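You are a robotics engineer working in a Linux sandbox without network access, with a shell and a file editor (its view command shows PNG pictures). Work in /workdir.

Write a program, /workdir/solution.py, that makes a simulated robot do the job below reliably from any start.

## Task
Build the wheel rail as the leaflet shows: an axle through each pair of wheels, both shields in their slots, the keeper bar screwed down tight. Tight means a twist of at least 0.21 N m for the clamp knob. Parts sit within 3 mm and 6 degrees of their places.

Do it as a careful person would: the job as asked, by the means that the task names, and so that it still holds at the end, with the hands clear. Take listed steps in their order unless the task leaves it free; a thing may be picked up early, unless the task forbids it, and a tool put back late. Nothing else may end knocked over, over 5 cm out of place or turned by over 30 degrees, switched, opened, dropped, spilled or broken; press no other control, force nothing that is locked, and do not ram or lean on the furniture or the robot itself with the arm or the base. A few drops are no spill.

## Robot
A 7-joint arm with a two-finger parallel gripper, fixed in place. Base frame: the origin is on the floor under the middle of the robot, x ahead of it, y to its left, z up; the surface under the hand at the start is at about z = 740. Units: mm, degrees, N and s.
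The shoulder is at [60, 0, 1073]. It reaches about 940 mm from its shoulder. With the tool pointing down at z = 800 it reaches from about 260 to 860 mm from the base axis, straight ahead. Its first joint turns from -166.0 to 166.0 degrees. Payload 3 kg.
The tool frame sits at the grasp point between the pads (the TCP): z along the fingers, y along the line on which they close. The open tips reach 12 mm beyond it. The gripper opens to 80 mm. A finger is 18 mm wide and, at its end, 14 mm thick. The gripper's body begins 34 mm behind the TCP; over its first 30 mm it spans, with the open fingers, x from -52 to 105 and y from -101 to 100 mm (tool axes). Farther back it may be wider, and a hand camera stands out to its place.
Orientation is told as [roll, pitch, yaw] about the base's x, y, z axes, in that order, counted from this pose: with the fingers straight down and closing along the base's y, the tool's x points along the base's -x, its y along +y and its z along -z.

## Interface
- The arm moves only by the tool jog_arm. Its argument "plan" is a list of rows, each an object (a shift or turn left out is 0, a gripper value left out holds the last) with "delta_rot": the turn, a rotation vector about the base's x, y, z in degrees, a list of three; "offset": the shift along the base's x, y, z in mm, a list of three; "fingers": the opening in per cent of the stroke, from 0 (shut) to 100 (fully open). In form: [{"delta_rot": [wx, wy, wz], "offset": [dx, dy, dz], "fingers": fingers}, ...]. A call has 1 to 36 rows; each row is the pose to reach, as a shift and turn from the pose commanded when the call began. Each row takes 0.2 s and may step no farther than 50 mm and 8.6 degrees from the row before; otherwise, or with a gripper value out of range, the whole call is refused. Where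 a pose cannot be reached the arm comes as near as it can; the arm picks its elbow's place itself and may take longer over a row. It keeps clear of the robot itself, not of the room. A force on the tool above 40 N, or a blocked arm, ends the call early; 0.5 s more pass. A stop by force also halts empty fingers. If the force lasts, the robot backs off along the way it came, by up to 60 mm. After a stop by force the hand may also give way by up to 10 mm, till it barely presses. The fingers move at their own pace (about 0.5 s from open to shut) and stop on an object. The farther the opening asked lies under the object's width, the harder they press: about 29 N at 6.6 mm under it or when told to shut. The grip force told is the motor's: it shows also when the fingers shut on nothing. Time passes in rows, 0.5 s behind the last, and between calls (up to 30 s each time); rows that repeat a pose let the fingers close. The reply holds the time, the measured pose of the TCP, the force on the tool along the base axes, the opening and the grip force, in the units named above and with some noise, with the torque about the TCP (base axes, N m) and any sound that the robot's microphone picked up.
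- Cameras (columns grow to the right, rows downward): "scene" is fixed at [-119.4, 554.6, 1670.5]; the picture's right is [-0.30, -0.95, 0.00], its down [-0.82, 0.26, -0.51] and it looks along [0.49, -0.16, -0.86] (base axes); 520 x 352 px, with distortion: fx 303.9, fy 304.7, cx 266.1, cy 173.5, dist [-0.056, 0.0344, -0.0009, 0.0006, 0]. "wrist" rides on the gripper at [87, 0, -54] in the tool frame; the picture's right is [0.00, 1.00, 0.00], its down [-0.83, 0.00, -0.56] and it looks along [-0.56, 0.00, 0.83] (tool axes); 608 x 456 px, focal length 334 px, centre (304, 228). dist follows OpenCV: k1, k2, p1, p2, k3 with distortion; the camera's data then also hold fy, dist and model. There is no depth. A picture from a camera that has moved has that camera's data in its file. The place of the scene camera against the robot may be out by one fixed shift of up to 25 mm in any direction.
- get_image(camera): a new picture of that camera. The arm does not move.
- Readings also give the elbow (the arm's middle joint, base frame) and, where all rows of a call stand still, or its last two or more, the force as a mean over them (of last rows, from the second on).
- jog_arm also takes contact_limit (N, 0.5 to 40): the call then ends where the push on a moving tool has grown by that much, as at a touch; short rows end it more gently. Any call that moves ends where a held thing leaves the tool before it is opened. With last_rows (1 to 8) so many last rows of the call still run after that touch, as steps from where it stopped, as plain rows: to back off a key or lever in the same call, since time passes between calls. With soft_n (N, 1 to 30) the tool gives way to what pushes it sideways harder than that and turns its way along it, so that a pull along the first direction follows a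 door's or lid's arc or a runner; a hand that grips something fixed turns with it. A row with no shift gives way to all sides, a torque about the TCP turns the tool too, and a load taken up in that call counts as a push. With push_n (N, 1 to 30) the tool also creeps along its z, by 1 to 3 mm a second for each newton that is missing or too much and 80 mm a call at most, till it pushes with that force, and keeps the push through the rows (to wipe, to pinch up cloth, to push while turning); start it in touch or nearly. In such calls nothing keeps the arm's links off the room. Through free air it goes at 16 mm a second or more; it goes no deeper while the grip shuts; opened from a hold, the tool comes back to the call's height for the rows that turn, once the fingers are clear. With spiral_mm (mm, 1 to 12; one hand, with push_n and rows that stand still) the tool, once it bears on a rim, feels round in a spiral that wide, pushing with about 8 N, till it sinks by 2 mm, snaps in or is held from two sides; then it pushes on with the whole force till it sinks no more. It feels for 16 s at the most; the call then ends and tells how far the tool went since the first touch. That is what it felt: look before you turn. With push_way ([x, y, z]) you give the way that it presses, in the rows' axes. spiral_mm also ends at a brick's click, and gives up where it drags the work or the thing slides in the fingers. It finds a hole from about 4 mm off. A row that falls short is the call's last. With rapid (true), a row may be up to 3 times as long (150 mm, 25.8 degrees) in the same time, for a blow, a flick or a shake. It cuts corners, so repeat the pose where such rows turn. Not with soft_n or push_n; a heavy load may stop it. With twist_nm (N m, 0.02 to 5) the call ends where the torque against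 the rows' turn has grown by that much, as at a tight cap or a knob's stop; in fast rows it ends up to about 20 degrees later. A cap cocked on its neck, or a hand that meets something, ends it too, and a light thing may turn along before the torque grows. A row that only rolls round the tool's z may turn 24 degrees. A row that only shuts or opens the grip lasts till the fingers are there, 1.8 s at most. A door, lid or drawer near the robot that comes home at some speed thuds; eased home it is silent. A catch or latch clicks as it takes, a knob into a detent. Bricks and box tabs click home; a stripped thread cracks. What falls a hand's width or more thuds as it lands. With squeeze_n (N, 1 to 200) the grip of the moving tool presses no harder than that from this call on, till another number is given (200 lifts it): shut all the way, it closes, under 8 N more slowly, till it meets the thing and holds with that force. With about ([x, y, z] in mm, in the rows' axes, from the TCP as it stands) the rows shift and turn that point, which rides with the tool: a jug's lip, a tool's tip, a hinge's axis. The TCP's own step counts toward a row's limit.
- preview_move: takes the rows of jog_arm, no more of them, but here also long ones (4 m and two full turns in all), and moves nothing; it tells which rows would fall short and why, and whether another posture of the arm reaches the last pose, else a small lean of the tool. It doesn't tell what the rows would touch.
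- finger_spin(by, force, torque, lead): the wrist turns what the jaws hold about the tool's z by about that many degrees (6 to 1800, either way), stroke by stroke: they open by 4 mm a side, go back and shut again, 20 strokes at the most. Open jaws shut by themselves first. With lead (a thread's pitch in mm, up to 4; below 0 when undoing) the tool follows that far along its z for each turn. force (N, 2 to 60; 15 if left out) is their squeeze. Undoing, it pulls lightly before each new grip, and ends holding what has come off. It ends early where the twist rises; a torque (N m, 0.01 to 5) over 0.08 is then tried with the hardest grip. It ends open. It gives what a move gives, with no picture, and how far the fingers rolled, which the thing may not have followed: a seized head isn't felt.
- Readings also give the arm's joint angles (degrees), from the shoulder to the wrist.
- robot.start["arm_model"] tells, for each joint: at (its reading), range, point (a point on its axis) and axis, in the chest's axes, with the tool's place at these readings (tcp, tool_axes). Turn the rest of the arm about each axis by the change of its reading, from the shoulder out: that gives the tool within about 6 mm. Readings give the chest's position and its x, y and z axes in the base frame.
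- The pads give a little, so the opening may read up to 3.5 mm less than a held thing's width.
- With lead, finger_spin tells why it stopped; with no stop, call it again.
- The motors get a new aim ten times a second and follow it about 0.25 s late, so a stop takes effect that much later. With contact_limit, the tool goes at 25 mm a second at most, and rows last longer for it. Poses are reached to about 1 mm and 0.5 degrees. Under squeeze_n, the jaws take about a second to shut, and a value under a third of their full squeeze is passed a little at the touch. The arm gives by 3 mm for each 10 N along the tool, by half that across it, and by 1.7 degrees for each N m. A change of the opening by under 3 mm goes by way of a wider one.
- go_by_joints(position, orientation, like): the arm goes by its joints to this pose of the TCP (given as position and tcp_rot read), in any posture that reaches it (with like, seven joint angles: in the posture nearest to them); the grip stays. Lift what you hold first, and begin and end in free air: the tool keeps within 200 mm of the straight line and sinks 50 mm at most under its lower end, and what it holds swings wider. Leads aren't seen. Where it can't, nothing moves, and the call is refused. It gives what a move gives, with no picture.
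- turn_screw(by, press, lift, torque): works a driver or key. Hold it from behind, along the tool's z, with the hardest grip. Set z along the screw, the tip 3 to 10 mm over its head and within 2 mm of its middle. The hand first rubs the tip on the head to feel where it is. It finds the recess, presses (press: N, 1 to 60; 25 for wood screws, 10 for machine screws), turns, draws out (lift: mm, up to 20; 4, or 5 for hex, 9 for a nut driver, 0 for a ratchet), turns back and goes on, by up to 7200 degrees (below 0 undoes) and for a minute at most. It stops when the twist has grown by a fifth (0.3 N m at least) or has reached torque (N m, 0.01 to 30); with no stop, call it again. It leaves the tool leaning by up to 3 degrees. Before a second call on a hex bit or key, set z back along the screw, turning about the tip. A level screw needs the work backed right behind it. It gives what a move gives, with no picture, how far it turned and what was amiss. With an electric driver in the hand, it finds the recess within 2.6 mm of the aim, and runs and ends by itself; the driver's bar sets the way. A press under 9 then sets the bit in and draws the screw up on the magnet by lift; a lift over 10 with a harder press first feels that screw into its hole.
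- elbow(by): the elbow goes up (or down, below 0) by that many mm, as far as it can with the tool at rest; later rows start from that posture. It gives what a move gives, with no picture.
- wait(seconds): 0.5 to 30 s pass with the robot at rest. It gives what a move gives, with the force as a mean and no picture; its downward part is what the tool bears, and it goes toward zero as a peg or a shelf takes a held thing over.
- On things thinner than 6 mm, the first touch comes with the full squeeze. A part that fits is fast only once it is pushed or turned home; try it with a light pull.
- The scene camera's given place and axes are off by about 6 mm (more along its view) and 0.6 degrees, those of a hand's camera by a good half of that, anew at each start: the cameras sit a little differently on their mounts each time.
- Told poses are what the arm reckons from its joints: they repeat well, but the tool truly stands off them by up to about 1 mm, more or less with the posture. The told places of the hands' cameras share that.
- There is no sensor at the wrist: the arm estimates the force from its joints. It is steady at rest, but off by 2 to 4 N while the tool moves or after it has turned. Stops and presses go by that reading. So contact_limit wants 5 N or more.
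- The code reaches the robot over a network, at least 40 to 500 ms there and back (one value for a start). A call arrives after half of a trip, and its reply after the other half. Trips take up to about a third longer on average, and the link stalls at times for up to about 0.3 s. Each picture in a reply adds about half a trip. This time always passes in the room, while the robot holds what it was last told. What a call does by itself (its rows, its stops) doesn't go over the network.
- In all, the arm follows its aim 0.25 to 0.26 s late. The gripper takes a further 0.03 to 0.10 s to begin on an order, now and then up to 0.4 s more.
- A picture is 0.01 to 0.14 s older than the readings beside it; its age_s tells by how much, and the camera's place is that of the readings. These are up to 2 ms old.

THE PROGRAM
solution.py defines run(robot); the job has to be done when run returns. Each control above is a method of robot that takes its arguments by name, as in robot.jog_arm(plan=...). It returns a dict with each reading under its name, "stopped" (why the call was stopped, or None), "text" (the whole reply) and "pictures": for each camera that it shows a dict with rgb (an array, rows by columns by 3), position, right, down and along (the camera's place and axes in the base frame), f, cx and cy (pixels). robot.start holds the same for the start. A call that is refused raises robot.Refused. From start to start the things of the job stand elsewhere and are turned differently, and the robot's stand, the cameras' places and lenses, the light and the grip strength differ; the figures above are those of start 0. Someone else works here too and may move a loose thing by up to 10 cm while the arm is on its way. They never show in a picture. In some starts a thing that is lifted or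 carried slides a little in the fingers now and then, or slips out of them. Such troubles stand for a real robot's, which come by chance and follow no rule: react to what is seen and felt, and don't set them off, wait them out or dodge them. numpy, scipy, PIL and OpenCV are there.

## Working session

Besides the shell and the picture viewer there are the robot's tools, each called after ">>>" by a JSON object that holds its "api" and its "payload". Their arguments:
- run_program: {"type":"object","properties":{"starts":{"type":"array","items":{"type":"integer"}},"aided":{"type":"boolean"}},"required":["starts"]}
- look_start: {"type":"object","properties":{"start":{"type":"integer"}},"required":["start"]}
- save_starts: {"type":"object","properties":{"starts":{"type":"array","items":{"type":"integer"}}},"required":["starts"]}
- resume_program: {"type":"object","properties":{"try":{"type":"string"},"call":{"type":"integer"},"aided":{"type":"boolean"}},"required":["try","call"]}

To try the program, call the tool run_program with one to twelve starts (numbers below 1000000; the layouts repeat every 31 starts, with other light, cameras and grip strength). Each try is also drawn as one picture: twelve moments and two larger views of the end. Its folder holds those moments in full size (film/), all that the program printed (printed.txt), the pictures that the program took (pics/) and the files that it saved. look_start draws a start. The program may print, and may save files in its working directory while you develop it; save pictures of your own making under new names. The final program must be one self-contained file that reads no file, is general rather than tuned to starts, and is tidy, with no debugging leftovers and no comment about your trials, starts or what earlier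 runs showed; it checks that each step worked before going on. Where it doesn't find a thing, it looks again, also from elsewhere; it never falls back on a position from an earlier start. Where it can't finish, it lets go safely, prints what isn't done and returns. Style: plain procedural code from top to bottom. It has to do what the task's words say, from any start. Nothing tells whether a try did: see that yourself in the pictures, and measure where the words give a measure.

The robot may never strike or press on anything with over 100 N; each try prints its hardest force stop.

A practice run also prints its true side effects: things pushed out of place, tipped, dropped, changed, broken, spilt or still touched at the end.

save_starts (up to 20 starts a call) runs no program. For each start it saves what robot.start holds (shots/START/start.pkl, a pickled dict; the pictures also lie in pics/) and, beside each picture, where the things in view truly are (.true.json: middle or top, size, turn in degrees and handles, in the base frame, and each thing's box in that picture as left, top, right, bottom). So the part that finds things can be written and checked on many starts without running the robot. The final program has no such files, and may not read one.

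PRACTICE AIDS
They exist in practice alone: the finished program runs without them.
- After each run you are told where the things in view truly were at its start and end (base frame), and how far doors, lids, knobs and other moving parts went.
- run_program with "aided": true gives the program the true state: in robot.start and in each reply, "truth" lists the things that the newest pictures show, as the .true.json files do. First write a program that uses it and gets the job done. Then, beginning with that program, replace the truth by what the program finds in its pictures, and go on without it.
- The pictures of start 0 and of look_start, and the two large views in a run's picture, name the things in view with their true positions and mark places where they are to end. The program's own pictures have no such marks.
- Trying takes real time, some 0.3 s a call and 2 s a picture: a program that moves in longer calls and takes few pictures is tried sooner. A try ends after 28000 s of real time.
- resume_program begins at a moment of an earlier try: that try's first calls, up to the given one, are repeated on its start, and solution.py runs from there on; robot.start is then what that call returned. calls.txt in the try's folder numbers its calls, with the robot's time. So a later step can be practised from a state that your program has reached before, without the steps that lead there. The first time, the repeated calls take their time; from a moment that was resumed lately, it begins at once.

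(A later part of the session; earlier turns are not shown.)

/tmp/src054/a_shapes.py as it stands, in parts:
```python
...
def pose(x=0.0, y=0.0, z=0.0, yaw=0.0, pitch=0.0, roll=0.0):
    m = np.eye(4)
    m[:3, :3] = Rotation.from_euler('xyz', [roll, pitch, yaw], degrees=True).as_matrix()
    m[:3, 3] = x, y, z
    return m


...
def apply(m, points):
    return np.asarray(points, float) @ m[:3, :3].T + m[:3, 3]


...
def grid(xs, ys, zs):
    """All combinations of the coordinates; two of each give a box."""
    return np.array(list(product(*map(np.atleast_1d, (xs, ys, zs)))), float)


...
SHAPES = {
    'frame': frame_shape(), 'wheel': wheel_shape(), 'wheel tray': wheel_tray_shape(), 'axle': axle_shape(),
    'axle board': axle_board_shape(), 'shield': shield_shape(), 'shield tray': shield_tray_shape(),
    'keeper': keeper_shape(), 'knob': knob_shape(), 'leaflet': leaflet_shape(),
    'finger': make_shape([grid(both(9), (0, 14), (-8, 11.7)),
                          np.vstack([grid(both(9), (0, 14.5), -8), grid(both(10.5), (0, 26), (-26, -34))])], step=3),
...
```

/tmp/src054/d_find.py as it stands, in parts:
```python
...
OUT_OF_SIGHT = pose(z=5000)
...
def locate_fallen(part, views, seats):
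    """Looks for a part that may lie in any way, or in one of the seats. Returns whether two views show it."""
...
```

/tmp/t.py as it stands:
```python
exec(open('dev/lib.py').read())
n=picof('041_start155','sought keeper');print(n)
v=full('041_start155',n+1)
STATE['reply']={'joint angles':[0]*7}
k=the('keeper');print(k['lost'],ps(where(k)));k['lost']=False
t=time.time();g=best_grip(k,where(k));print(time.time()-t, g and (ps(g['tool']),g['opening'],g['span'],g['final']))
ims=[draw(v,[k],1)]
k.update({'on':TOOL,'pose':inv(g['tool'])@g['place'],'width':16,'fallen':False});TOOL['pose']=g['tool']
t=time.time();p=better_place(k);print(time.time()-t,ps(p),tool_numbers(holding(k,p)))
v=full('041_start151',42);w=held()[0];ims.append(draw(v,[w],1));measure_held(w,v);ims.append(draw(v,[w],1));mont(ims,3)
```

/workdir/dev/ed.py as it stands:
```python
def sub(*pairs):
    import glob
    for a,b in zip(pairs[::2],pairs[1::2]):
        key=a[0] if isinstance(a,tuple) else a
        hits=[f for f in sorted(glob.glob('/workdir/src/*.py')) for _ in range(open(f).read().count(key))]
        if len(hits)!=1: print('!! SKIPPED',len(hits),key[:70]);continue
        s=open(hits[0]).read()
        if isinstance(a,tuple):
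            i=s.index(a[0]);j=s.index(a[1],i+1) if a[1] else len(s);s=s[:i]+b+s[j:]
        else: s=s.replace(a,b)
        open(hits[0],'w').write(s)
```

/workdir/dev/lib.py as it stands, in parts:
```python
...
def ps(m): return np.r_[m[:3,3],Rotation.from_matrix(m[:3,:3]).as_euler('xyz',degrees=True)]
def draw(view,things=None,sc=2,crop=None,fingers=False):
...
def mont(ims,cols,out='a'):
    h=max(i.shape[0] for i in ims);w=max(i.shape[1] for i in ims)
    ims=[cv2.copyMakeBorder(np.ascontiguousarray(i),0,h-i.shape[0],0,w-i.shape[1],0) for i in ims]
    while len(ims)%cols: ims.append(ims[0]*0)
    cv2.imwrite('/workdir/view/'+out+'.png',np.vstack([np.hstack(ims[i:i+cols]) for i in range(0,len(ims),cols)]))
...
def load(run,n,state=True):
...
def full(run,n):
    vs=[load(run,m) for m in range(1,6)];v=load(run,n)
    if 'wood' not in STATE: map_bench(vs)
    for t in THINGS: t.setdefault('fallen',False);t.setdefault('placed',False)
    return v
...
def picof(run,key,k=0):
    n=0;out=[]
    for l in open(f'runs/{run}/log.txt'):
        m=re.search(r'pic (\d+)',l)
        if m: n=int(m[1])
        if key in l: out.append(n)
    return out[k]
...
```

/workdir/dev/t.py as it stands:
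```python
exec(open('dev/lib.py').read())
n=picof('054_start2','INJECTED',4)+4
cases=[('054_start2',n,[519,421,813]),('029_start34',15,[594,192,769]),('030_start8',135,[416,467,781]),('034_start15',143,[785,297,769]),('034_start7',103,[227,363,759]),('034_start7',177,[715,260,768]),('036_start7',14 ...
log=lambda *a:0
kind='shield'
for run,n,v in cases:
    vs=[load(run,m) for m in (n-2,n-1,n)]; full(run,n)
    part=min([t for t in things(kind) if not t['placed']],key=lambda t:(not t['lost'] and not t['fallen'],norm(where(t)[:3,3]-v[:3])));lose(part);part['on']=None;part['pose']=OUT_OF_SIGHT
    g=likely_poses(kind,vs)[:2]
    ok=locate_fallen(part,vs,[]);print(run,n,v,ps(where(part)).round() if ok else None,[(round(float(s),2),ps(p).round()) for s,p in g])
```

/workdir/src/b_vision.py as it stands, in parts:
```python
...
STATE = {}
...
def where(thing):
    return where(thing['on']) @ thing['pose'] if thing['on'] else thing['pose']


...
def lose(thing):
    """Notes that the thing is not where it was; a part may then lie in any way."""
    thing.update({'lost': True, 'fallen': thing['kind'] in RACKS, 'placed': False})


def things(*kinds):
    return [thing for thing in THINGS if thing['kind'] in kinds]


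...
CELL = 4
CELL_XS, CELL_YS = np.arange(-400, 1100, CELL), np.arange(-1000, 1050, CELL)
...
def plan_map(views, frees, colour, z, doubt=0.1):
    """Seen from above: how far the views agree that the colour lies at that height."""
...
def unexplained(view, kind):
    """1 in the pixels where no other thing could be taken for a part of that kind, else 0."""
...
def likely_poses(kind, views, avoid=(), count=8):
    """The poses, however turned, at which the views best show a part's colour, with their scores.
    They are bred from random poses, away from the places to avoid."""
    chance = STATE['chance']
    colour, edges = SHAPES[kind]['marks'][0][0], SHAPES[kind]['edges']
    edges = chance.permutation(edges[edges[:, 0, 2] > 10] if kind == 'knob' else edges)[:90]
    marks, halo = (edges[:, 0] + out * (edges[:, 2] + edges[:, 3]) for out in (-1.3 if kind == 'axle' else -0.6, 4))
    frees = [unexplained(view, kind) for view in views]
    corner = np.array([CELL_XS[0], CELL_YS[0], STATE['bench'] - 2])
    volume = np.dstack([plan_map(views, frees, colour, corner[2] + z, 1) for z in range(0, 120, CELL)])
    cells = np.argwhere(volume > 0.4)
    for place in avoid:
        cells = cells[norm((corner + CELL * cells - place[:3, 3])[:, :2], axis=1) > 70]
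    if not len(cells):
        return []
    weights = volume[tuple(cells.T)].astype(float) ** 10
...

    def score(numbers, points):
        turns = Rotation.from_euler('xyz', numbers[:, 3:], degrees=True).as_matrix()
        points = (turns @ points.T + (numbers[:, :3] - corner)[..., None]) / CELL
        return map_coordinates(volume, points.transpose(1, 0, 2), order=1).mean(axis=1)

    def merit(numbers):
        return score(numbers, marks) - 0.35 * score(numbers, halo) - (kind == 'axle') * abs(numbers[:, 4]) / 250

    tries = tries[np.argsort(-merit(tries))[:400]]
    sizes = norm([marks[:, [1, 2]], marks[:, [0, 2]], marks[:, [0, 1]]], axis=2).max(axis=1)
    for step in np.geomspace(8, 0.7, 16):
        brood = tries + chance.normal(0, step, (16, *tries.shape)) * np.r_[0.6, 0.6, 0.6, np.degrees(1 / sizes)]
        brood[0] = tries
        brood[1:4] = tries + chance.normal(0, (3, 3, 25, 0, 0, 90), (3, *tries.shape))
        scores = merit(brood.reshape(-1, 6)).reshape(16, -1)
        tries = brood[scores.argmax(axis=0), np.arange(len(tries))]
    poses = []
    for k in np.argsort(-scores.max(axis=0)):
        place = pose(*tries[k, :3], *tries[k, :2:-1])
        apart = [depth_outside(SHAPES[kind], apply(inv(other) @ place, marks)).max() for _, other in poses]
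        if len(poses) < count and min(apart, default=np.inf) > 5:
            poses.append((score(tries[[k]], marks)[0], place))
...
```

```bash
cd /workdir; cat > /tmp/e.py <<'EOF'
exec(open('dev/ed.py').read())
sub('''    marks, halo = (edges[:, 0] + out * (edges[:, 2] + edges[:, 3]) for out in (-1.3 if kind == 'axle' else -0.6, 4))
''','''    inset = {'axle': 1.3, 'shield': 2.5}.get(kind, 0.6)
    marks, halo = (edges[:, 0] + out * (edges[:, 2] + edges[:, 3]) for out in (-inset, 4))
''')
EOF
python /tmp/e.py; python dev/t.py; cat /tmp/seekK0.txt
```

```text
054_start2 108 [519, 421, 813] [520. 421. 813. -90.   0. -50.] [(0.82, array([520., 422., 811., -87.,   0., 130.])), (0.82, array([550., 418., 760.,  -7.,   0., -50.]))]
029_start34 15 [594, 192, 769] [594. 192. 768. -90.   0.  45.] [(0.78, array([ 609.,  196.,  756., -152.,   -0.,   46.])), (0.76, array([ 602.,  189.,  756., -144.,   -0.,   46.]))]
030_start8 135 [416, 467, 781] [416. 467. 781.  31.   8. 129.] [(0.82, array([420., 473., 762., 173.,  -1., -51.])), (0.82, array([ 424.,  469.,  763., -174.,    0.,  129.]))]
034_start15 143 [785, 297, 769] None [(0.78, array([ 806.,  297.,  756., -148.,    0.,   16.])), (0.76, array([ 785.,  305.,  756., -149.,   -0., -164.]))]
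034_start7 103 [227, 363, 759] [238. 369. 754. -70.  -0. -52.] [(0.79, array([ 232.,  374.,  758., -156.,   -0.,  -51.])), (0.79, array([ 241.,  362.,  758., -155.,    0.,  -52.]))]
034_start7 177 [715, 260, 768] None [(0.79, array([ 736.,  263.,  754., -140.,   -0.,   19.])), (0.77, array([734., 273., 757., 150.,  -0.,  18.]))]
036_start7 149 [714, 262, 769] None [(0.77, array([727., 273., 754., 144.,   0.,  19.])), (0.77, array([ 725.,  260.,  755.,  143.,   -0., -160.]))]
045_start11 105 [420, 355, 774] None [(0.81, array([ 424.,  377.,  761., -167.,   -0.,  104.])), (0.81, array([430., 356., 763.,  14.,  -0., 104.]))]
045_start14 127 [782, 176, 770] None [(0.81, array([792., 170., 760., 177.,   0.,  41.])), (0.78, array([ 786.,  171.,  757.,  147.,   -0., -138.]))]
054_start18 131 [664, 263, 768] [664. 263. 768.  90.  -0.  45.] [(0.77, array([667., 257., 754.,  40.,   0.,  45.])), (0.79, array([ 677.,  267.,  757., -149.,    0.,   45.]))]
033_start8 21 [692, 247, 768] [ 692.  251.  758.   65.   -0. -139.] [(0.81, array([ 702.,  251.,  756., -143.,    0.,   40.])), (0.79, array([ 702.,  249.,  759., -158.,    0.,   42.]))]
034_start15 165 [784, 298, 770] [784. 298. 770.  89.   0.  16.] [(0.77, array([ 789.,  305.,  756., -145.,   -0., -164.])), (0.78, array([803., 311., 756., -34.,   0.,  15.]))]
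```

```bash
cd /workdir; cat > /tmp/e.py <<'EOF'
exec(open('dev/ed.py').read())
sub('''        return score(numbers, marks) - 0.35 * score(numbers, halo) - (kind == 'axle') * abs(numbers[:, 4]) / 250
''','''        steep = {'axle': numbers[:, 4] / 250, 'shield': np.cos(np.radians(numbers[:, 5])) ** 2 / 7}.get(kind, 0)
        return score(numbers, marks) - 0.35 * score(numbers, halo) - abs(steep)
''')
EOF
python /tmp/e.py; python dev/t.py; cat /tmp/seekK0.txt
```

```text
054_start2 108 [519, 421, 813] [520. 421. 813. -90.   0. -50.] [(0.81, array([519., 422., 810., -87.,  -0., 130.])), (0.82, array([539., 435., 763.,  -0.,   0., 130.]))]
029_start34 15 [594, 192, 769] None [(0.78, array([ 608.,  198.,  756., -145.,    0.,   46.])), (0.77, array([ 599.,  185.,  756.,  -33.,   -0., -135.]))]
030_start8 135 [416, 467, 781] None [(0.82, array([421., 473., 759., 175.,   0., -52.])), (0.81, array([ 416.,  479.,  760., -174.,    0.,  128.]))]
034_start15 143 [785, 297, 769] None [(0.78, array([ 809.,  297.,  755., -145.,    0.,   17.])), (0.77, array([ 789.,  303.,  755., -142.,    0., -164.]))]
034_start7 103 [227, 363, 759] [238. 369. 753. -70.  -0. -52.] [(0.81, array([236., 374., 757., 149.,  -0., 128.])), (0.81, array([236., 375., 758., 157.,  -0., 126.]))]
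034_start7 177 [715, 260, 768] [715. 260. 768.  90.   0.  19.] [(0.78, array([734., 273., 754., 143.,   0.,  19.])), (0.76, array([ 742.,  260.,  756., -148.,   -0.,   18.]))]
036_start7 149 [714, 262, 769] None [(0.76, array([ 739.,  262.,  756., -151.,   -0.,   19.])), (0.76, array([719., 271., 756., 148.,   0.,  18.]))]
045_start11 105 [420, 355, 774] [415. 356. 785. -90.   0. 104.] [(0.82, array([ 426.,  368.,  761., -164.,   -1.,  105.])), (0.82, array([427., 359., 762., 164.,   0., -76.]))]
045_start14 127 [782, 176, 770] [782. 176. 770. -90.   0.  43.] [(0.81, array([ 793.,  179.,  758., -153.,    0.,   43.])), (0.81, array([ 788.,  173.,  760., -162.,    0.,   44.]))]
054_start18 131 [664, 263, 768] [ 665.  263.  768.   90.    0. -135.] [(0.79, array([ 672.,  264.,  756.,  135.,    1., -134.])), (0.79, array([ 672.,  263.,  757.,  153.,   -0., -133.]))]
033_start8 21 [692, 247, 768] None [(0.78, array([ 701.,  242.,  760., -174.,   -1.,   42.])), (0.79, array([ 697.,  246.,  756.,  -50.,   -1., -140.]))]
034_start15 165 [784, 298, 770] [784. 298. 770.  89.   0.  16.] [(0.77, array([ 811.,  297.,  757., -150.,   -0.,   16.])), (0.76, array([ 792.,  293.,  756., -148.,   -0.,   16.]))]
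```

```bash
cd /workdir; cat > /tmp/t2.py <<'EOF'
exec(open('dev/lib.py').read())
kind='shield'
for run,n,v in (('034_start15',143,[785,297,769,16,0,90]),('036_start7',149,[714,262,769,19,0,90]),('029_start34',15,[594,192,768,45,0,90])):
    views=[load(run,m) for m in (n-2,n-1,n)]; full(run,n)
    part=min([t for t in things(kind) if not t['placed']],key=lambda t:(not t['lost'] and not t['fallen'],norm(where(t)[:3,3]-v[:3])));lose(part);part['on']=None;part['pose']=OUT_OF_SIGHT
    frees = [unexplained(view, kind) for view in views]
    corner = np.array([CELL_XS[0], CELL_YS[0], STATE['bench'] - 2])
    volume = np.dstack([plan_map(views, frees, 'green', corner[2] + z, 1) for z in range(0, 120, CELL)])
    edges=SHAPES[kind]['edges']
    def sc(P,out): return map_coordinates(volume,((apply(P,edges[:, 0] + out * (edges[:, 2] + edges[:, 3]))-corner)/CELL).T,order=1).mean().round(2)
    g=likely_poses(kind,views)
    for P in [pose(*v),g[0][1]]: print(ps(P),[float(sc(P,o)) for o in (-5,-2.5,-.6,4,8)])
    P=pose(*v[:4])
    for z in range(24,-33,-8): print(z,(10*map_coordinates(volume,((apply(P,grid(0,np.arange(-48,49,4),z))-corner)/CELL).T,order=1)).astype(int))
EOF
python /tmp/t2.py
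```

```text
[785. 297. 769.  90.   0.  16.] [0.7599999904632568, 0.7300000190734863, 0.5699999928474426, 0.18000000715255737, 0.11999999731779099]
[ 809.46  297.34  755.1  -145.32    0.13   16.56] [0.7599999904632568, 0.7599999904632568, 0.46000000834465027, 0.2199999988079071, 0.18000000715255737]
24 [0 0 0 0 2 3 4 5 5 6 8 8 8 8 7 5 5 5 3 3 0 0 0 0 0]
16 [0 0 0 0 1 2 4 5 6 8 8 8 8 8 8 8 6 5 3 2 0 0 0 0 0]
8 [0 0 0 0 0 1 4 6 8 8 8 8 8 8 8 8 8 6 3 0 0 0 0 0 0]
0 [0 0 0 0 0 0 4 8 8 8 8 8 8 8 8 8 8 8 5 0 0 0 0 0 0]
-8 [0 0 0 0 0 1 4 7 8 8 8 8 8 8 8 8 8 8 5 2 0 0 0 0 0]
-16 [0 0 0 0 1 3 4 6 8 8 8 8 8 8 8 8 8 7 5 4 3 0 0 0 0]
-24 [0 0 0 1 3 3 4 5 6 8 8 8 8 8 8 8 8 5 5 5 3 3 1 0 0]
-32 [0 0 0 0 0 0 0 0 0 0 0 0 0 0 0 0 0 0 0 0 0 0 0 0 0]
[714. 262. 769.  90.   0.  19.] [0.7400000095367432, 0.699999988079071, 0.5400000214576721, 0.18000000715255737, 0.11999999731779099]
[ 739.28  261.6   756.29 -150.85   -0.3    19.36] [0.75, 0.7400000095367432, 0.46000000834465027, 0.2199999988079071, 0.17000000178813934]
24 [0 0 0 0 2 3 4 5 5 7 8 8 8 8 8 6 5 5 3 2 0 0 0 0 0]
16 [0 0 0 0 0 2 4 5 7 8 8 8 8 8 8 8 7 5 3 2 0 0 0 0 0]
8 [0 0 0 0 0 1 5 7 8 8 8 8 8 8 8 8 8 6 2 0 0 0 0 0 0]
0 [0 0 0 0 0 0 6 8 8 8 8 8 8 8 8 8 8 7 3 0 0 0 0 0 0]
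-8 [0 0 0 0 0 2 6 8 8 8 8 8 8 8 8 8 8 7 4 2 0 0 0 0 0]
-16 [0 0 0 0 2 3 5 7 8 8 8 8 8 8 8 8 7 6 5 3 2 0 0 0 0]
-24 [0 0 0 1 3 3 5 5 7 8 8 8 8 8 8 8 7 5 5 3 3 2 0 0 0]
-32 [0 0 0 0 0 0 0 0 0 0 0 0 0 0 0 0 0 0 0 0 0 0 0 0 0]
bench [337.11 601.99   0.     0.     0.    60.21] (656.7658081054688, 655.3941040039062) 80
[594. 192. 768.  90.   0.  45.] [0.7300000190734863, 0.699999988079071, 0.5400000214576721, 0.17000000178813934, 0.11999999731779099]
[ 608.08  197.59  755.96 -144.77    0.03   46.33] [0.7599999904632568, 0.75, 0.550000011920929, 0.20999999344348907, 0.17000000178813934]
24 [0 0 0 0 0 2 4 5 5 6 8 8 8 8 8 8 5 3 3 3 1 0 0 0 0]
16 [0 0 0 0 0 1 4 5 6 8 8 8 8 8 8 8 7 4 3 2 0 0 0 0 0]
8 [0 0 0 0 0 0 3 7 8 8 8 8 8 8 8 8 8 6 3 0 0 0 0 0 0]
0 [0 0 0 0 0 1 5 8 8 8 8 8 8 8 8 8 8 8 2 0 0 0 0 0 0]
-8 [0 0 0 0 1 2 4 8 8 8 8 8 8 8 8 8 8 7 5 1 0 0 0 0 0]
-16 [0 0 0 1 3 3 4 8 8 8 8 8 8 8 8 8 7 5 5 2 1 0 0 0 0]
-24 [0 0 1 3 3 3 3 6 8 8 8 8 8 8 8 8 6 5 5 4 2 0 0 0 0]
-32 [0 0 0 0 0 0 0 0 0 0 0 0 0 0 0 0 0 0 0 0 0 0 0 0 0]
```

```bash
cd /workdir; cat > /tmp/e.py <<'EOF'
exec(open('dev/ed.py').read())
sub('''    def score(numbers, points):''','''    def score(numbers, points, beyond=0.0):''')
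sub('''points.transpose(1, 0, 2), order=1).mean(axis=1)''','''points.transpose(1, 0, 2), order=1, cval=beyond).mean(axis=1)''')
sub('''0.35 * score(numbers, halo) - abs(steep)''','''0.35 * score(numbers, halo, 0.7 * (kind == 'shield')) - abs(steep)''')
sub('''(3, 3, 25, 0, 0, 90)''','''(8, 8, 20, 0, 0, 60)''')
EOF
python /tmp/e.py; python dev/t.py; cat /tmp/seekK0.txt
```

```text
054_start2 108 [519, 421, 813] [520. 421. 813. -90.   0. -50.] [(0.81, array([518., 424., 810., -89.,   1., 130.])), (0.8, array([522., 419., 811., -93.,   1., -49.]))]
029_start34 15 [594, 192, 769] [594. 192. 769.  89.   0.  45.] [(0.74, array([ 593.,  191.,  765.,   81.,    1., -135.])), (0.75, array([ 596.,  194.,  761.,   72.,   -1., -135.]))]
030_start8 135 [416, 467, 781] [416. 467. 781. -31.  -8. -51.] [(0.82, array([415., 469., 782.,  27.,   9., 129.])), (0.81, array([418., 466., 778.,  27.,   6., 129.]))]
034_start15 143 [785, 297, 769] [785. 297. 769.  90.   0.  16.] [(0.75, array([ 785.,  297.,  769.,   87.,   -1., -164.])), (0.75, array([ 784.,  297.,  767.,  -90.,    1., -164.]))]
034_start7 103 [227, 363, 759] [235. 370. 769. -70.   0. 128.] [(0.77, array([235., 376., 751.,  54.,   0., 128.])), (0.8, array([237., 375., 758.,  39.,  -0., -52.]))]
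034_start7 177 [715, 260, 768] [715. 260. 768.  90.   0.  19.] [(0.75, array([ 720.,  261.,  766.,   88.,   -2., -161.])), (0.74, array([737., 267., 766.,  84.,  -0.,  19.]))]
036_start7 149 [714, 262, 769] [714. 262. 769.  90.   0.  19.] [(0.74, array([ 715.,  262.,  768.,  -93.,   -2., -161.])), (0.73, array([736., 269., 766., -87.,   1.,  19.]))]
045_start11 105 [420, 355, 774] [415. 356. 785. -90.   0. 104.] [(0.77, array([415., 356., 784., -92.,   0., 104.])), (0.77, array([416., 356., 782.,  78.,  -0., -75.]))]
045_start14 127 [782, 176, 770] [782. 176. 770. -90.   0.  43.] [(0.77, array([ 780.,  175.,  770.,  -92.,   -0., -137.])), (0.78, array([ 782.,  175.,  766.,   85.,    1., -137.]))]
054_start18 131 [664, 263, 768] [ 665.  263.  768.   90.    0. -135.] [(0.72, array([660., 258., 767.,  88.,  -0.,  45.])), (0.77, array([ 675.,  268.,  757., -126.,    2.,   45.]))]
033_start8 21 [692, 247, 768] [ 692.  247.  768.  -90.   -0. -139.] [(0.76, array([ 691.,  246.,  768.,   89.,   -0., -139.])), (0.74, array([692., 246., 766., -98.,   0.,  40.]))]
034_start15 165 [784, 298, 770] [784. 298. 770.  89.   0.  16.] [(0.75, array([ 785.,  299.,  769.,   93.,   -1., -164.])), (0.72, array([806., 305., 767., -87.,   0.,  16.]))]
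```

```bash
cd /workdir; cat > /tmp/t2.py <<'EOF'
exec(open('dev/lib.py').read())
kind='shield';log=lambda *a:0;ims=[]
for run,n,v in (('034_start7',103,[227,363,759]),('045_start11',105,[420,355,774])):
    vs=[load(run,m) for m in (n-2,n-1,n)]; full(run,n)
    part=min([t for t in things(kind) if not t['placed']],key=lambda t:(not t['lost'] and not t['fallen'],norm(where(t)[:3,3]-v[:3])));lose(part);part['on']=None;part['pose']=OUT_OF_SIGHT
    locate_fallen(part,vs,[]);print(ps(where(part)))
    ims+=[draw(w,[part],1) for w in vs]
mont(ims,3)
EOF
python /tmp/t2.py; ps aux | grep t_seek2 | head -3
```

```text
[235.24 370.34 769.46  69.7   -0.16 -51.69]
[415.36 355.67 785.27 -89.74   0.09 104.35]
agent    18554  0.0  0.0   4320  2644 ?        S    13:39   0:00 grep t_seek2
```

View /workdir/view/a.png

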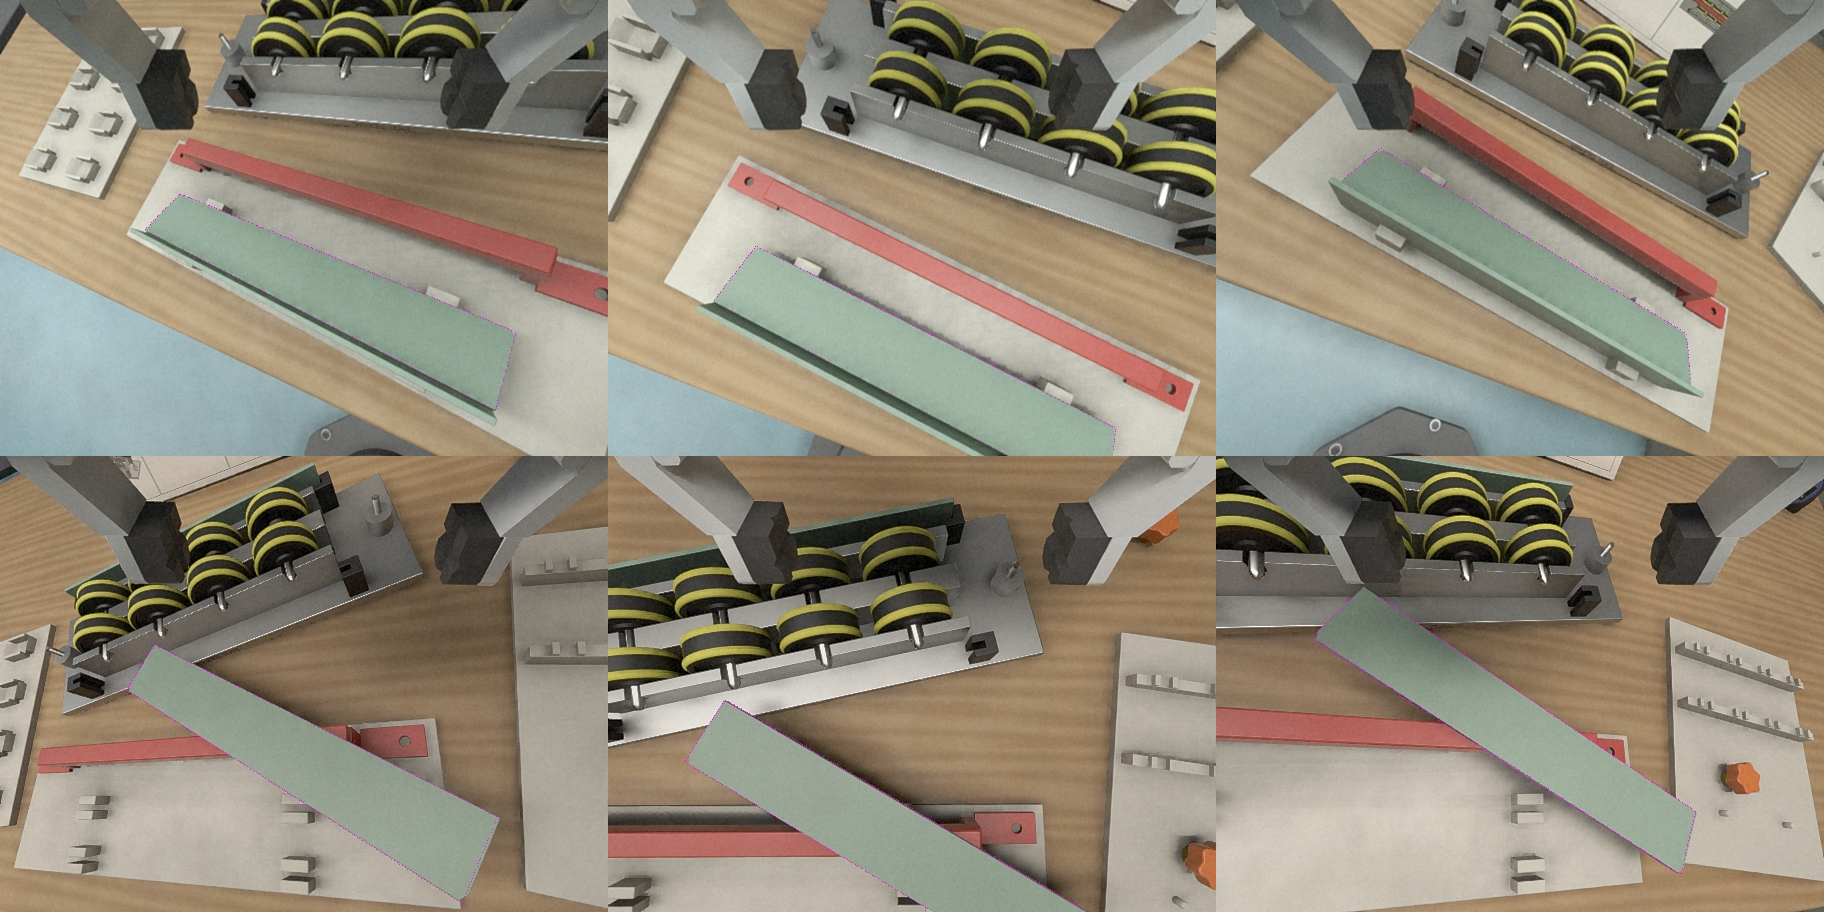

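```bash
cd /workdir; export OMP_NUM_THREADS=1; (python dev/t_seek2.py shield > /tmp/seekS1.txt 2>&1 &) ; cat runs/054_start25/printed.txt; grep -n -B32 -A3 "did not get the axle's tail" runs/054_start25/log.txt | cut -c1-250
```

```text
FAILED 11
787-611 measure axle board 0.84 1.00 [-0.81 0.26 -0.00 -0.00 -0.00 0.00]
788-613     . 5  [634.2 273.8 791.4] [-0.42 -0.21 0.27] [0.30 -0.10 -0.43] [-0.4, -1.4, -0.7] -0.10 6.60 30.00 [44, 41, -19, 105, 21, 36, -59] 
789-613 entry [0.50 0.34 -23.3 -0.00 -0.31 0.43]
790-616     . 13 {'contact_limit': 7} [634.4 273.7 767.3] [-0.22 -0.31 0.17] [-0.02 -0.10 -0.03] [0.2, 0.5, -0.4] 0.00 6.60 30.00 [43, 44, -18, 104, 21, 35, -60] 
791-616 lowered 0 -0.83
792-618     . 3  [634.5 273.7 767.3] [-0.12 -0.31 0.00] [-0.02 -0.10 -0.03] [0.4, 0.8, 0.0] -0.04 16.80 0.10 [43, 44, -18, 104, 21, 35, -60] 
793-619     . 2  [634.9 273.5 797.5] [0.26 -0.62 0.20] [0.08 -0.10 -0.12] [1.6, 1.4, 0.0] 0.12 16.80 0.00 [44, 40, -19, 105, 20, 37, -59] 
794-620     . 6  [634.4 274.4 882.1] [-0.01 0.15 0.10] [-0.03 0.22 -0.05] [0.8, 1.6, 0.0] 0.04 80.10 0.10 [45, 30, -21, 107, 15, 45, -56] 
795-620   pic 87
796-620 measure axle board 0.87 1.00 [-0.14 -0.06 -0.00 -0.00 -0.00 0.03]
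797-620     . fits [0.46 0.36 0.35 0.44 0.43]
798-620 measure axle 0.46 0.88 [0.95 -0.26 -0.00 -0.00 -0.00 0.06]
799-622     . 5  [635.0 274.9 787.2] [0.21 -0.13 -0.07] [0.06 0.19 -0.24] [1.1, 2.4, 1.7] 0.03 21.00 0.00 [43, 41, -18, 105, 20, 36, -59] 
800-624     . 6 {'contact_limit': 9} [635.1 274.7 765.4] [0.31 -0.33 0.13] [0.03 0.10 0.26] [-1.0, -1.1, -1.0] -0.04 21.00 0.00 [42, 44, -17, 104, 21, 34, -60] 
801-625     . 2 {'squeeze_n': 200} [635.0 274.7 765.4] [0.21 -0.33 0.13] [0.03 0.10 0.16] [-1.8, -0.7, -0.8] -0.08 6.90 29.80 [42, 44, -17, 104, 21, 34, -60] 
802-625 gripped axle 6.90 [-0.22 0.39 0.13] [637.2 25.6 765.3 46.4 -0.00 0.00] 8.00 True
803-625   pic 88
804-625     . fits [0.40 0.25 0.36 0.24 0.35]
805-625 axle at [-0.47 0.30 0.09 -180.0 -0.02 -180.0]
806-627     . 4  [635.0 274.6 785.2] [0.15 -0.33 -0.11] [0.02 0.07 0.21] [-0.5, -1.4, -1.5] -0.06 6.90 30.10 [44, 41, -19, 105, 21, 36, -60] 
807-630     . 12  [569.7 483.1 882.3] [-0.59 0.74 0.30] [0.05 -0.06 0.05] [-0.3, 0.3, -0.6] -0.08 6.90 29.30 [64, 42, -26, 89, 21, 53, -3] 
808-630   pic 89
809-630     . fits [0.42 0.31 0.32 0.24 0.23]
810-630 held axle 0.42 [0.00 -0.01 -0.04] [-0.00 -0.06 0.01]
811-630 measure frame 0.68 1.00 [0.38 0.33 -0.00 -0.00 0.00 -0.12]
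812-632     . 4  [571.2 482.0 796.5] [0.51 -0.00 0.07] [0.03 -0.03 0.16] [0.5, -1.7, 1.2] -0.02 6.90 30.60 [61, 50, -22, 87, 23, 46, -4] 
813-633     . 4 {'contact_limit': 7} [571.2 482.3 785.2] [0.51 0.30 1.77] [-0.00 0.19 0.16] [0.7, 0.7, 3.9] 0.10 7.20 29.90 [61, 52, -21, 86, 24, 45, -4] 
814-635     . 8 {'contact_limit': 12} [548.5 466.3 785.1] [2.15 1.02 1.67] [0.05 0.11 0.16] [3.9, 3.5, 2.6] 0.02 7.50 30.60 [62, 47, -21, 95, 24, 41, -5] 
815-635 axle in 0 0 2.35
816-637     . 3  [546.5 465.9 784.8] [0.15 0.62 -0.30] [0.05 0.11 0.16] [-1.6, -0.2, -0.5] -0.14 15.30 0.10 [63, 47, -21, 95, 24, 41, -5] 
817-638     . 3  [575.2 484.7 783.1] [0.32 -0.53 -0.28] [-0.05 0.09 -0.28] [-1.2, 0.3, -1.2] 0.02 15.30 0.00 [61, 53, -22, 85, 25, 46, -4] 
818-639     . 2  [575.1 484.7 783.1] [0.12 -0.37 -0.20] [-0.04 0.06 -0.20] [-1.2, 0.3, -1.3] -0.05 0.00 21.40 [61, 53, -22, 85, 25, 46, -4] 
819:639 TROUBLE the fingers did not get the axle's tail [575.1 484.7 783.1 -180.0 -0.10 -145.8] 0.00
820-639   pic 90
821-642     . 10  [607.6 432.3 922.9] [-0.21 0.40 0.20] [-0.09 -0.37 -0.24] [-0.2, 0.3, -0.2] -0.09 80.10 0.00 [43, 49, -16, 64, 27, 87, -21] 
822-642   pic 91
```

```bash
cd /workdir; sed -n 745,786p runs/054_start25/log.txt | cut -c1-200; cat > /tmp/t2.py <<'EOF'
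exec(open('dev/lib.py').read())
run='054_start25';ims=[]
for n in (84,89,90,91,92,93):
    v=load(run,n); ims.append(draw(v,[],1))
mont(ims,3)
EOF
python /tmp/t2.py
```

```text
579 fallen axle 0.54 0.72 61 False [560.4 482.6 753.5 0.00 -6.97 -146.3]
579 fallen axle 0.58 0.80 68 False [567.6 487.3 752.4 0.00 7.68 33.5]
579 fallen axle 0.50 0.83 39 False [501.1 434.0 788.1 0.00 0.23 -145.2]
579 fallen axle 0.18 0.31 87 True [634.4 273.7 764.9 0.00 -0.11 72.1]
579 fallen axle 0.23 0.20 30 True [669.9 240.8 764.7 0.00 -0.15 72.2]
579 fallen axle 0.23 0.38 16 True [718.6 246.1 765.1 0.00 1.49 73.0]
579 fallen axle 0.52 0.33 0 True [759.7 228.5 766.4 0.00 -0.06 71.9]
579 fallen axle 0.29 0.00 46 False [391.5 548.2 787.7 0.00 1.27 32.7]
579 fallen axle 0.33 0.50 41 False [410.0 562.1 787.0 0.00 0.38 34.8]
579 fallen axle 0.35 0.15 55 False [428.4 576.5 790.3 0.00 -5.03 36.5]
579 fallen axle 0.27 0.33 83 False [437.9 507.5 788.3 0.00 2.49 34.2]
579 fallen axle 0.35 0.23 93 True [446.5 513.2 790.3 0.00 0.68 34.6]
579 fallen axle 0.40 0.15 66 False [463.5 524.4 786.8 0.00 -0.91 33.5]
579 fallen axle 0.28 0.00 73 True [475.5 452.3 793.7 0.00 1.40 36.0]
579 fallen axle 0.34 0.54 56 False [479.2 460.8 787.1 0.00 -0.71 35.6]
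579 fallen axle 0.30 0.29 86 False [501.9 467.3 793.8 0.00 -6.47 29.0]
579 fallen axle 0.20 0.17 120 False [569.4 484.7 886.2 0.00 -2.58 36.3]
579 fallen axle 0.53 0.77 77 True [578.6 494.6 750.5 0.00 -6.85 -146.5]
579 fallen axle 0.59 0.74 70 False [566.2 486.7 753.0 0.00 1.36 34.8]
579 fallen axle 0.53 0.74 61 False [581.2 493.9 743.0 0.00 0.00 -145.7]
579 fallen axle 0.53 0.68 57 False [580.9 493.6 743.0 0.00 -0.00 -145.9]
579 fallen axle 0.50 0.57 47 False [566.7 484.0 743.0 0.00 -0.00 34.4]
579 fallen axle 0.52 0.67 50 False [568.8 485.4 743.0 -0.00 0.00 34.1]
579 sought axle True [570.9 489.5 751.9 0.00 7.15 33.6]
591     . 26  [573.7 491.8 882.2] [0.51 0.77 0.20] [-0.14 0.21 0.22] [-0.1, 0.1, -0.9] -0.05 80.10 0.00 [10, 58, 50, 75, -41, 73, -150] 
591   pic 84
591     . fits [0.47 0.34 0.37 0.40 0.34]
591 measure axle 0.47 0.72 [0.18 0.02 0.01 2.36 0.18 -0.09]
597     . 5 {'contact_limit': 12} [574.4 490.2 775.6] [0.52 -0.23 -0.05] [0.11 -0.08 0.00] [0.9, 1.4, 0.6] 0.11 21.00 0.10 [11, 67, 45, 74, -44, 63, -151] 
599     . 7 {'contact_limit': 9} [571.7 489.6 754.4] [0.65 -0.04 3.56] [0.11 -0.08 0.00] [0.0, -2.1, 0.2] -0.18 21.00 0.20 [12, 69, 44, 74, -44, 62, -150] ["stopped in row 7: the force on the tool cha
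600     . 2 {'squeeze_n': 200} [571.7 489.7 754.4] [0.00 0.10 0.00] [0.00 0.00 0.00] [-0.1, -1.9, -0.5] -0.20 6.60 29.80 [12, 69, 44, 74, -44, 62, -150] 
600 gripped axle 6.60 [-0.45 -0.37 0.63] [707.8 43.8 753.8 169.6 3.62 6.78] 8.00 False
600   pic 85
600     . fits [0.42 0.36 0.25 0.27 0.36]
600 axle at [-0.19 0.07 2.62 180.0 0.01 180.0]
602     . 4  [571.6 489.5 774.2] [-0.10 -0.13 -0.20] [-0.06 0.08 -0.00] [-0.1, -0.6, 0.5] -0.13 6.60 30.20 [11, 66, 45, 75, -43, 63, -150] 
604     . 7  [571.3 489.9 950.2] [-0.37 0.31 0.20] [0.02 -0.03 0.10] [1.0, -0.9, -1.4] -0.23 6.60 30.40 [8, 52, 52, 75, -35, 76, -152] 
606 straightened [8.5, 52.4, 52.3, 75.4, -35.7, 76.9, -152.7] [38.9, 39.6, 5.6, 77.2, 0.0, 70.0, -170.4]
611     . 21  [634.8 272.9 881.5] [-0.32 -0.65 -0.50] [-0.09 0.03 -0.42] [-0.3, 0.8, -0.8] -0.09 6.60 29.80 [46, 31, -22, 107, 16, 44, -56] 
611   pic 86
611     . fits [0.55 0.39 0.25 0.38 0.34]
611 held axle 0.55 [0.00 0.20 0.23] [-0.00 -0.40 0.01]
```

View /workdir/view/a.png

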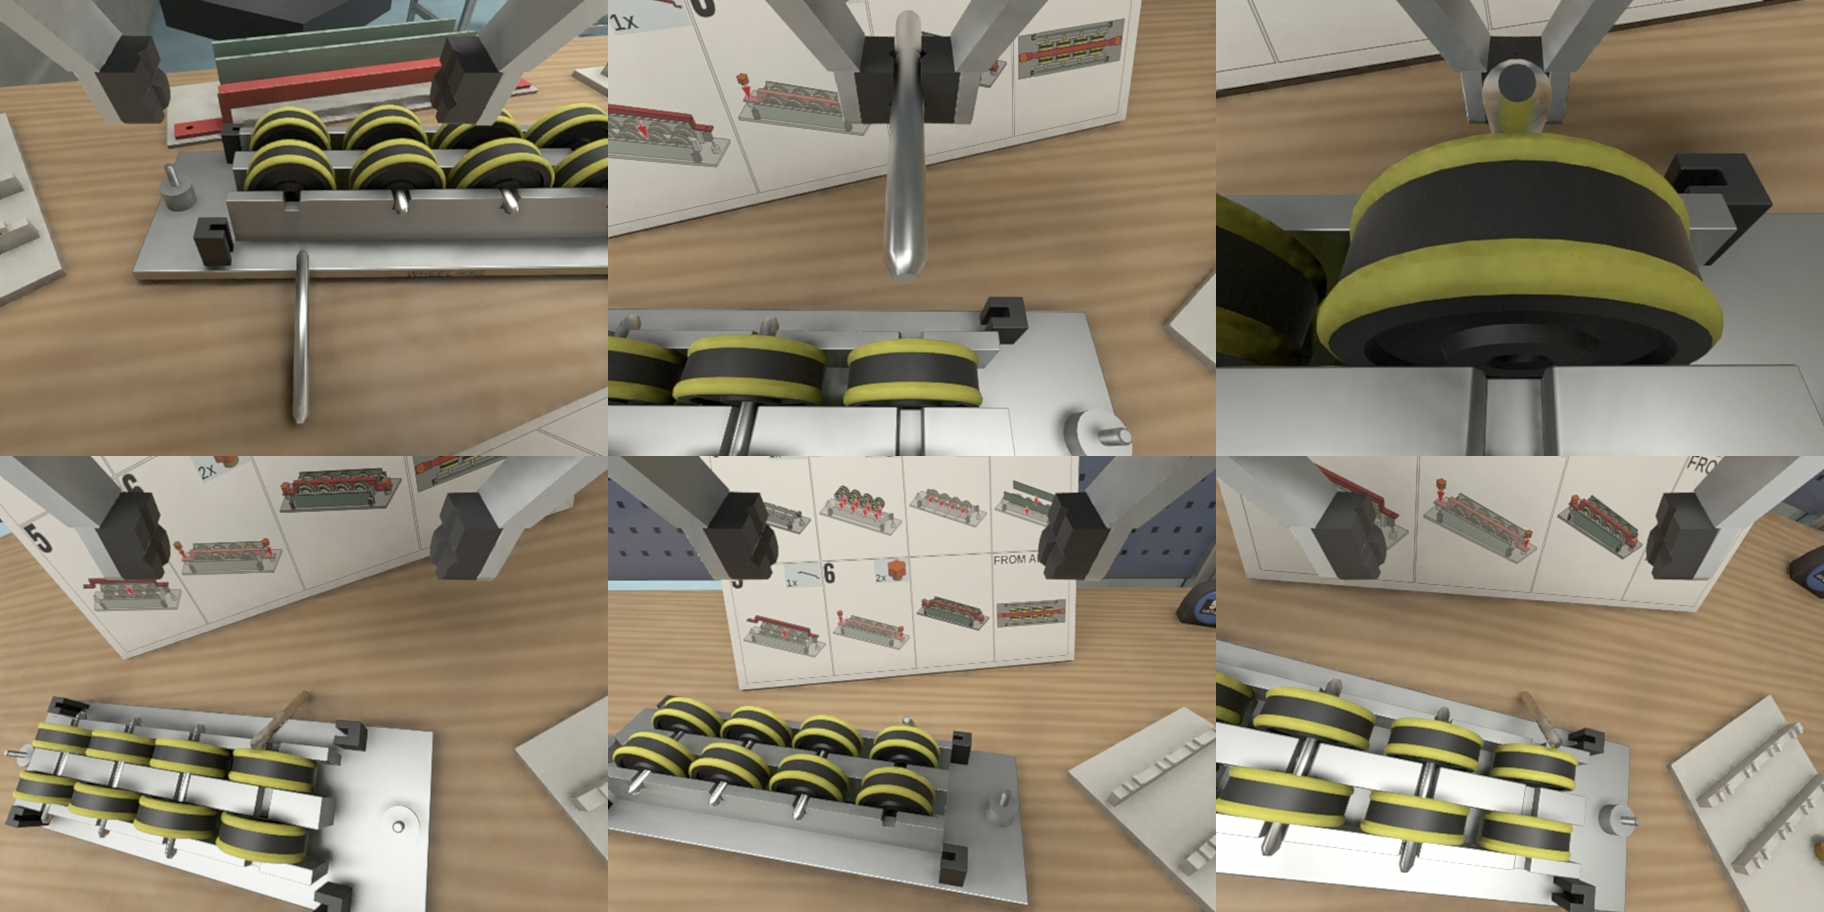

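```bash
cd /workdir; cat > /tmp/t2.py <<'EOF'
exec(open('dev/lib.py').read())
run='054_start25';ims=[]
for n in (88,89,picof(run,'held axle',0)):
    v=load(run,n); ims.append(draw(v,None,2,(170,0,470,456)))
mont(ims,3)
EOF
python /tmp/t2.py; grep -n -B4 "axle in" runs/054_start25/log.txt | cut -c1-330
```

```text
315-245 measure frame 0.69 1.00 [1.23 -0.29 0.00 -0.00 -0.00 0.18]
316-247     . 4  [329.8 548.9 795.9] [-0.51 -0.23 -0.23] [0.11 -0.33 0.10] [0.1, 0.7, -1.5] 0.05 6.60 29.80 [54, 35, 9, 112, -10, 32, 36] 
317-248     . 4 {'contact_limit': 7} [330.3 549.3 783.3] [-0.01 0.17 0.17] [0.06 -0.24 0.00] [0.0, 2.2, -0.2] -0.01 6.60 29.80 [54, 37, 9, 112, -11, 31, 36] 
318-250     . 8 {'contact_limit': 12} [354.6 566.1 783.0] [-0.37 -0.13 -0.13] [0.06 -0.24 0.10] [-1.1, -1.1, -1.1] 0.08 6.60 29.90 [53, 40, 9, 105, -10, 34, 34] 
319:250 axle in 0 0 0.38
320-252     . 3  [355.4 566.0 783.1] [0.43 -0.23 -0.03] [0.06 -0.24 -0.40] [-0.1, -3.4, -0.8] -0.06 14.70 0.00 [53, 40, 9, 105, -10, 34, 34] 
321-253     . 3  [328.2 548.0 782.8] [-0.02 -0.02 -0.56] [0.01 0.00 -0.04] [-0.4, -2.8, -0.7] 0.06 14.70 0.00 [54, 37, 9, 112, -10, 31, 36] 
322-254     . 2  [328.3 548.1 782.9] [0.09 0.09 -0.29] [0.00 0.00 0.07] [-0.7, -3.3, -1.1] -0.01 6.90 29.80 [54, 37, 9, 112, -10, 31, 36] 
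323-256     . 9 {'contact_limit': 12} [354.8 566.2 783.1] [-0.01 -0.26 -0.26] [-0.05 0.08 -0.05] [-0.1, 1.9, 1.4] 0.01 6.90 29.90 [53, 40, 9, 105, -10, 34, 34] 
324:256 axle in 0 0 0.16
--
426-331 measure frame 0.68 1.00 [1.05 -0.11 0.00 -0.00 -0.00 0.09]
427-332     . 4  [366.6 496.6 795.9] [-0.58 0.02 -0.20] [-0.10 -0.20 -0.24] [0.2, -0.4, 0.6] 0.12 6.90 29.40 [48, 32, 8, 118, -10, 29, 30] 
428-334     . 4 {'contact_limit': 7} [366.7 496.8 782.8] [-0.48 0.22 -0.30] [0.06 0.27 -0.14] [0.2, -0.9, 0.4] -0.04 6.90 30.10 [48, 34, 9, 118, -9, 28, 30] 
429-336     . 8 {'contact_limit': 12} [391.7 513.9 782.9] [0.10 0.41 -0.20] [0.06 0.27 -0.14] [-2.2, 2.3, -0.7] 0.11 6.90 30.50 [48, 37, 9, 111, -9, 31, 28] 
430:336 axle in 0 0 -0.32
431-337     . 3  [391.4 513.1 783.1] [-0.20 -0.39 0.00] [0.06 0.27 -0.14] [-0.3, 0.8, 0.0] 0.05 15.00 0.00 [48, 37, 8, 112, -9, 31, 28] 
432-338     . 3  [364.9 495.7 783.4] [-0.25 0.17 0.03] [-0.22 -0.03 -0.11] [0.0, 0.5, 0.4] 0.02 15.00 0.10 [49, 33, 8, 118, -10, 28, 31] 
433-340     . 2  [365.0 495.7 783.4] [-0.07 0.12 0.02] [-0.15 -0.02 -0.08] [0.5, 0.1, 0.8] 0.06 6.90 29.90 [49, 33, 8, 118, -10, 28, 31] 
434-342     . 9 {'contact_limit': 12} [391.3 513.8 783.4] [-0.13 0.07 0.03] [-0.11 -0.01 -0.05] [-0.6, -0.2, -1.0] -0.10 6.90 29.90 [48, 37, 8, 112, -10, 31, 29] 
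435:342 axle in 0 0 0.07
--
697-537 measure frame 0.67 1.00 [0.55 0.33 0.00 -0.00 -0.00 0.15]
698-538     . 4  [401.7 443.6 796.0] [-0.64 -0.10 0.17] [-0.06 -0.25 -0.21] [-0.8, 1.9, 1.5] 0.00 6.60 30.60 [30, 31, 20, 123, -21, 28, 33] 
699-540     . 4 {'contact_limit': 7} [402.7 443.9 782.7] [0.36 0.20 -0.13] [-0.06 -0.25 -0.11] [0.2, 1.8, -0.1] 0.07 6.60 30.50 [31, 33, 18, 122, -22, 27, 33] 
700-542     . 8 {'contact_limit': 12} [427.1 461.1 782.7] [-0.65 -0.18 -0.13] [-0.12 -0.17 -0.21] [-2.0, 0.2, -1.2] 0.01 6.60 29.70 [30, 36, 20, 116, -23, 31, 32] 
701:542 axle in 0 0 0.64
702-544     . 3  [427.8 461.1 782.9] [0.05 -0.18 0.07] [-0.12 -0.17 -0.21] [0.7, -1.8, -0.5] 0.02 14.70 0.00 [30, 36, 20, 116, -23, 31, 32] 
703-545     . 3  [401.9 443.4 783.5] [0.38 -0.03 0.13] [-0.16 -0.11 -0.18] [-0.3, -0.8, -0.9] 0.02 14.70 0.10 [30, 33, 20, 122, -24, 27, 34] 
704-546     . 2  [401.8 443.5 783.4] [0.17 0.08 -0.01] [-0.17 0.01 -0.02] [-0.6, -0.5, -0.4] -0.03 6.90 30.40 [30, 33, 20, 122, -24, 27, 34] 
705-548     . 8 {'contact_limit': 12} [427.9 461.7 783.5] [0.29 0.22 0.13] [-0.17 0.09 -0.02] [0.0, 0.5, -0.5] 0.01 6.90 30.10 [30, 36, 20, 116, -23, 31, 32] 
706:548 axle in 0 0 -0.36
--
811-630 measure frame 0.68 1.00 [0.38 0.33 -0.00 -0.00 0.00 -0.12]
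812-632     . 4  [571.2 482.0 796.5] [0.51 -0.00 0.07] [0.03 -0.03 0.16] [0.5, -1.7, 1.2] -0.02 6.90 30.60 [61, 50, -22, 87, 23, 46, -4] 
813-633     . 4 {'contact_limit': 7} [571.2 482.3 785.2] [0.51 0.30 1.77] [-0.00 0.19 0.16] [0.7, 0.7, 3.9] 0.10 7.20 29.90 [61, 52, -21, 86, 24, 45, -4] 
814-635     . 8 {'contact_limit': 12} [548.5 466.3 785.1] [2.15 1.02 1.67] [0.05 0.11 0.16] [3.9, 3.5, 2.6] 0.02 7.50 30.60 [62, 47, -21, 95, 24, 41, -5] 
815:635 axle in 0 0 2.35
```

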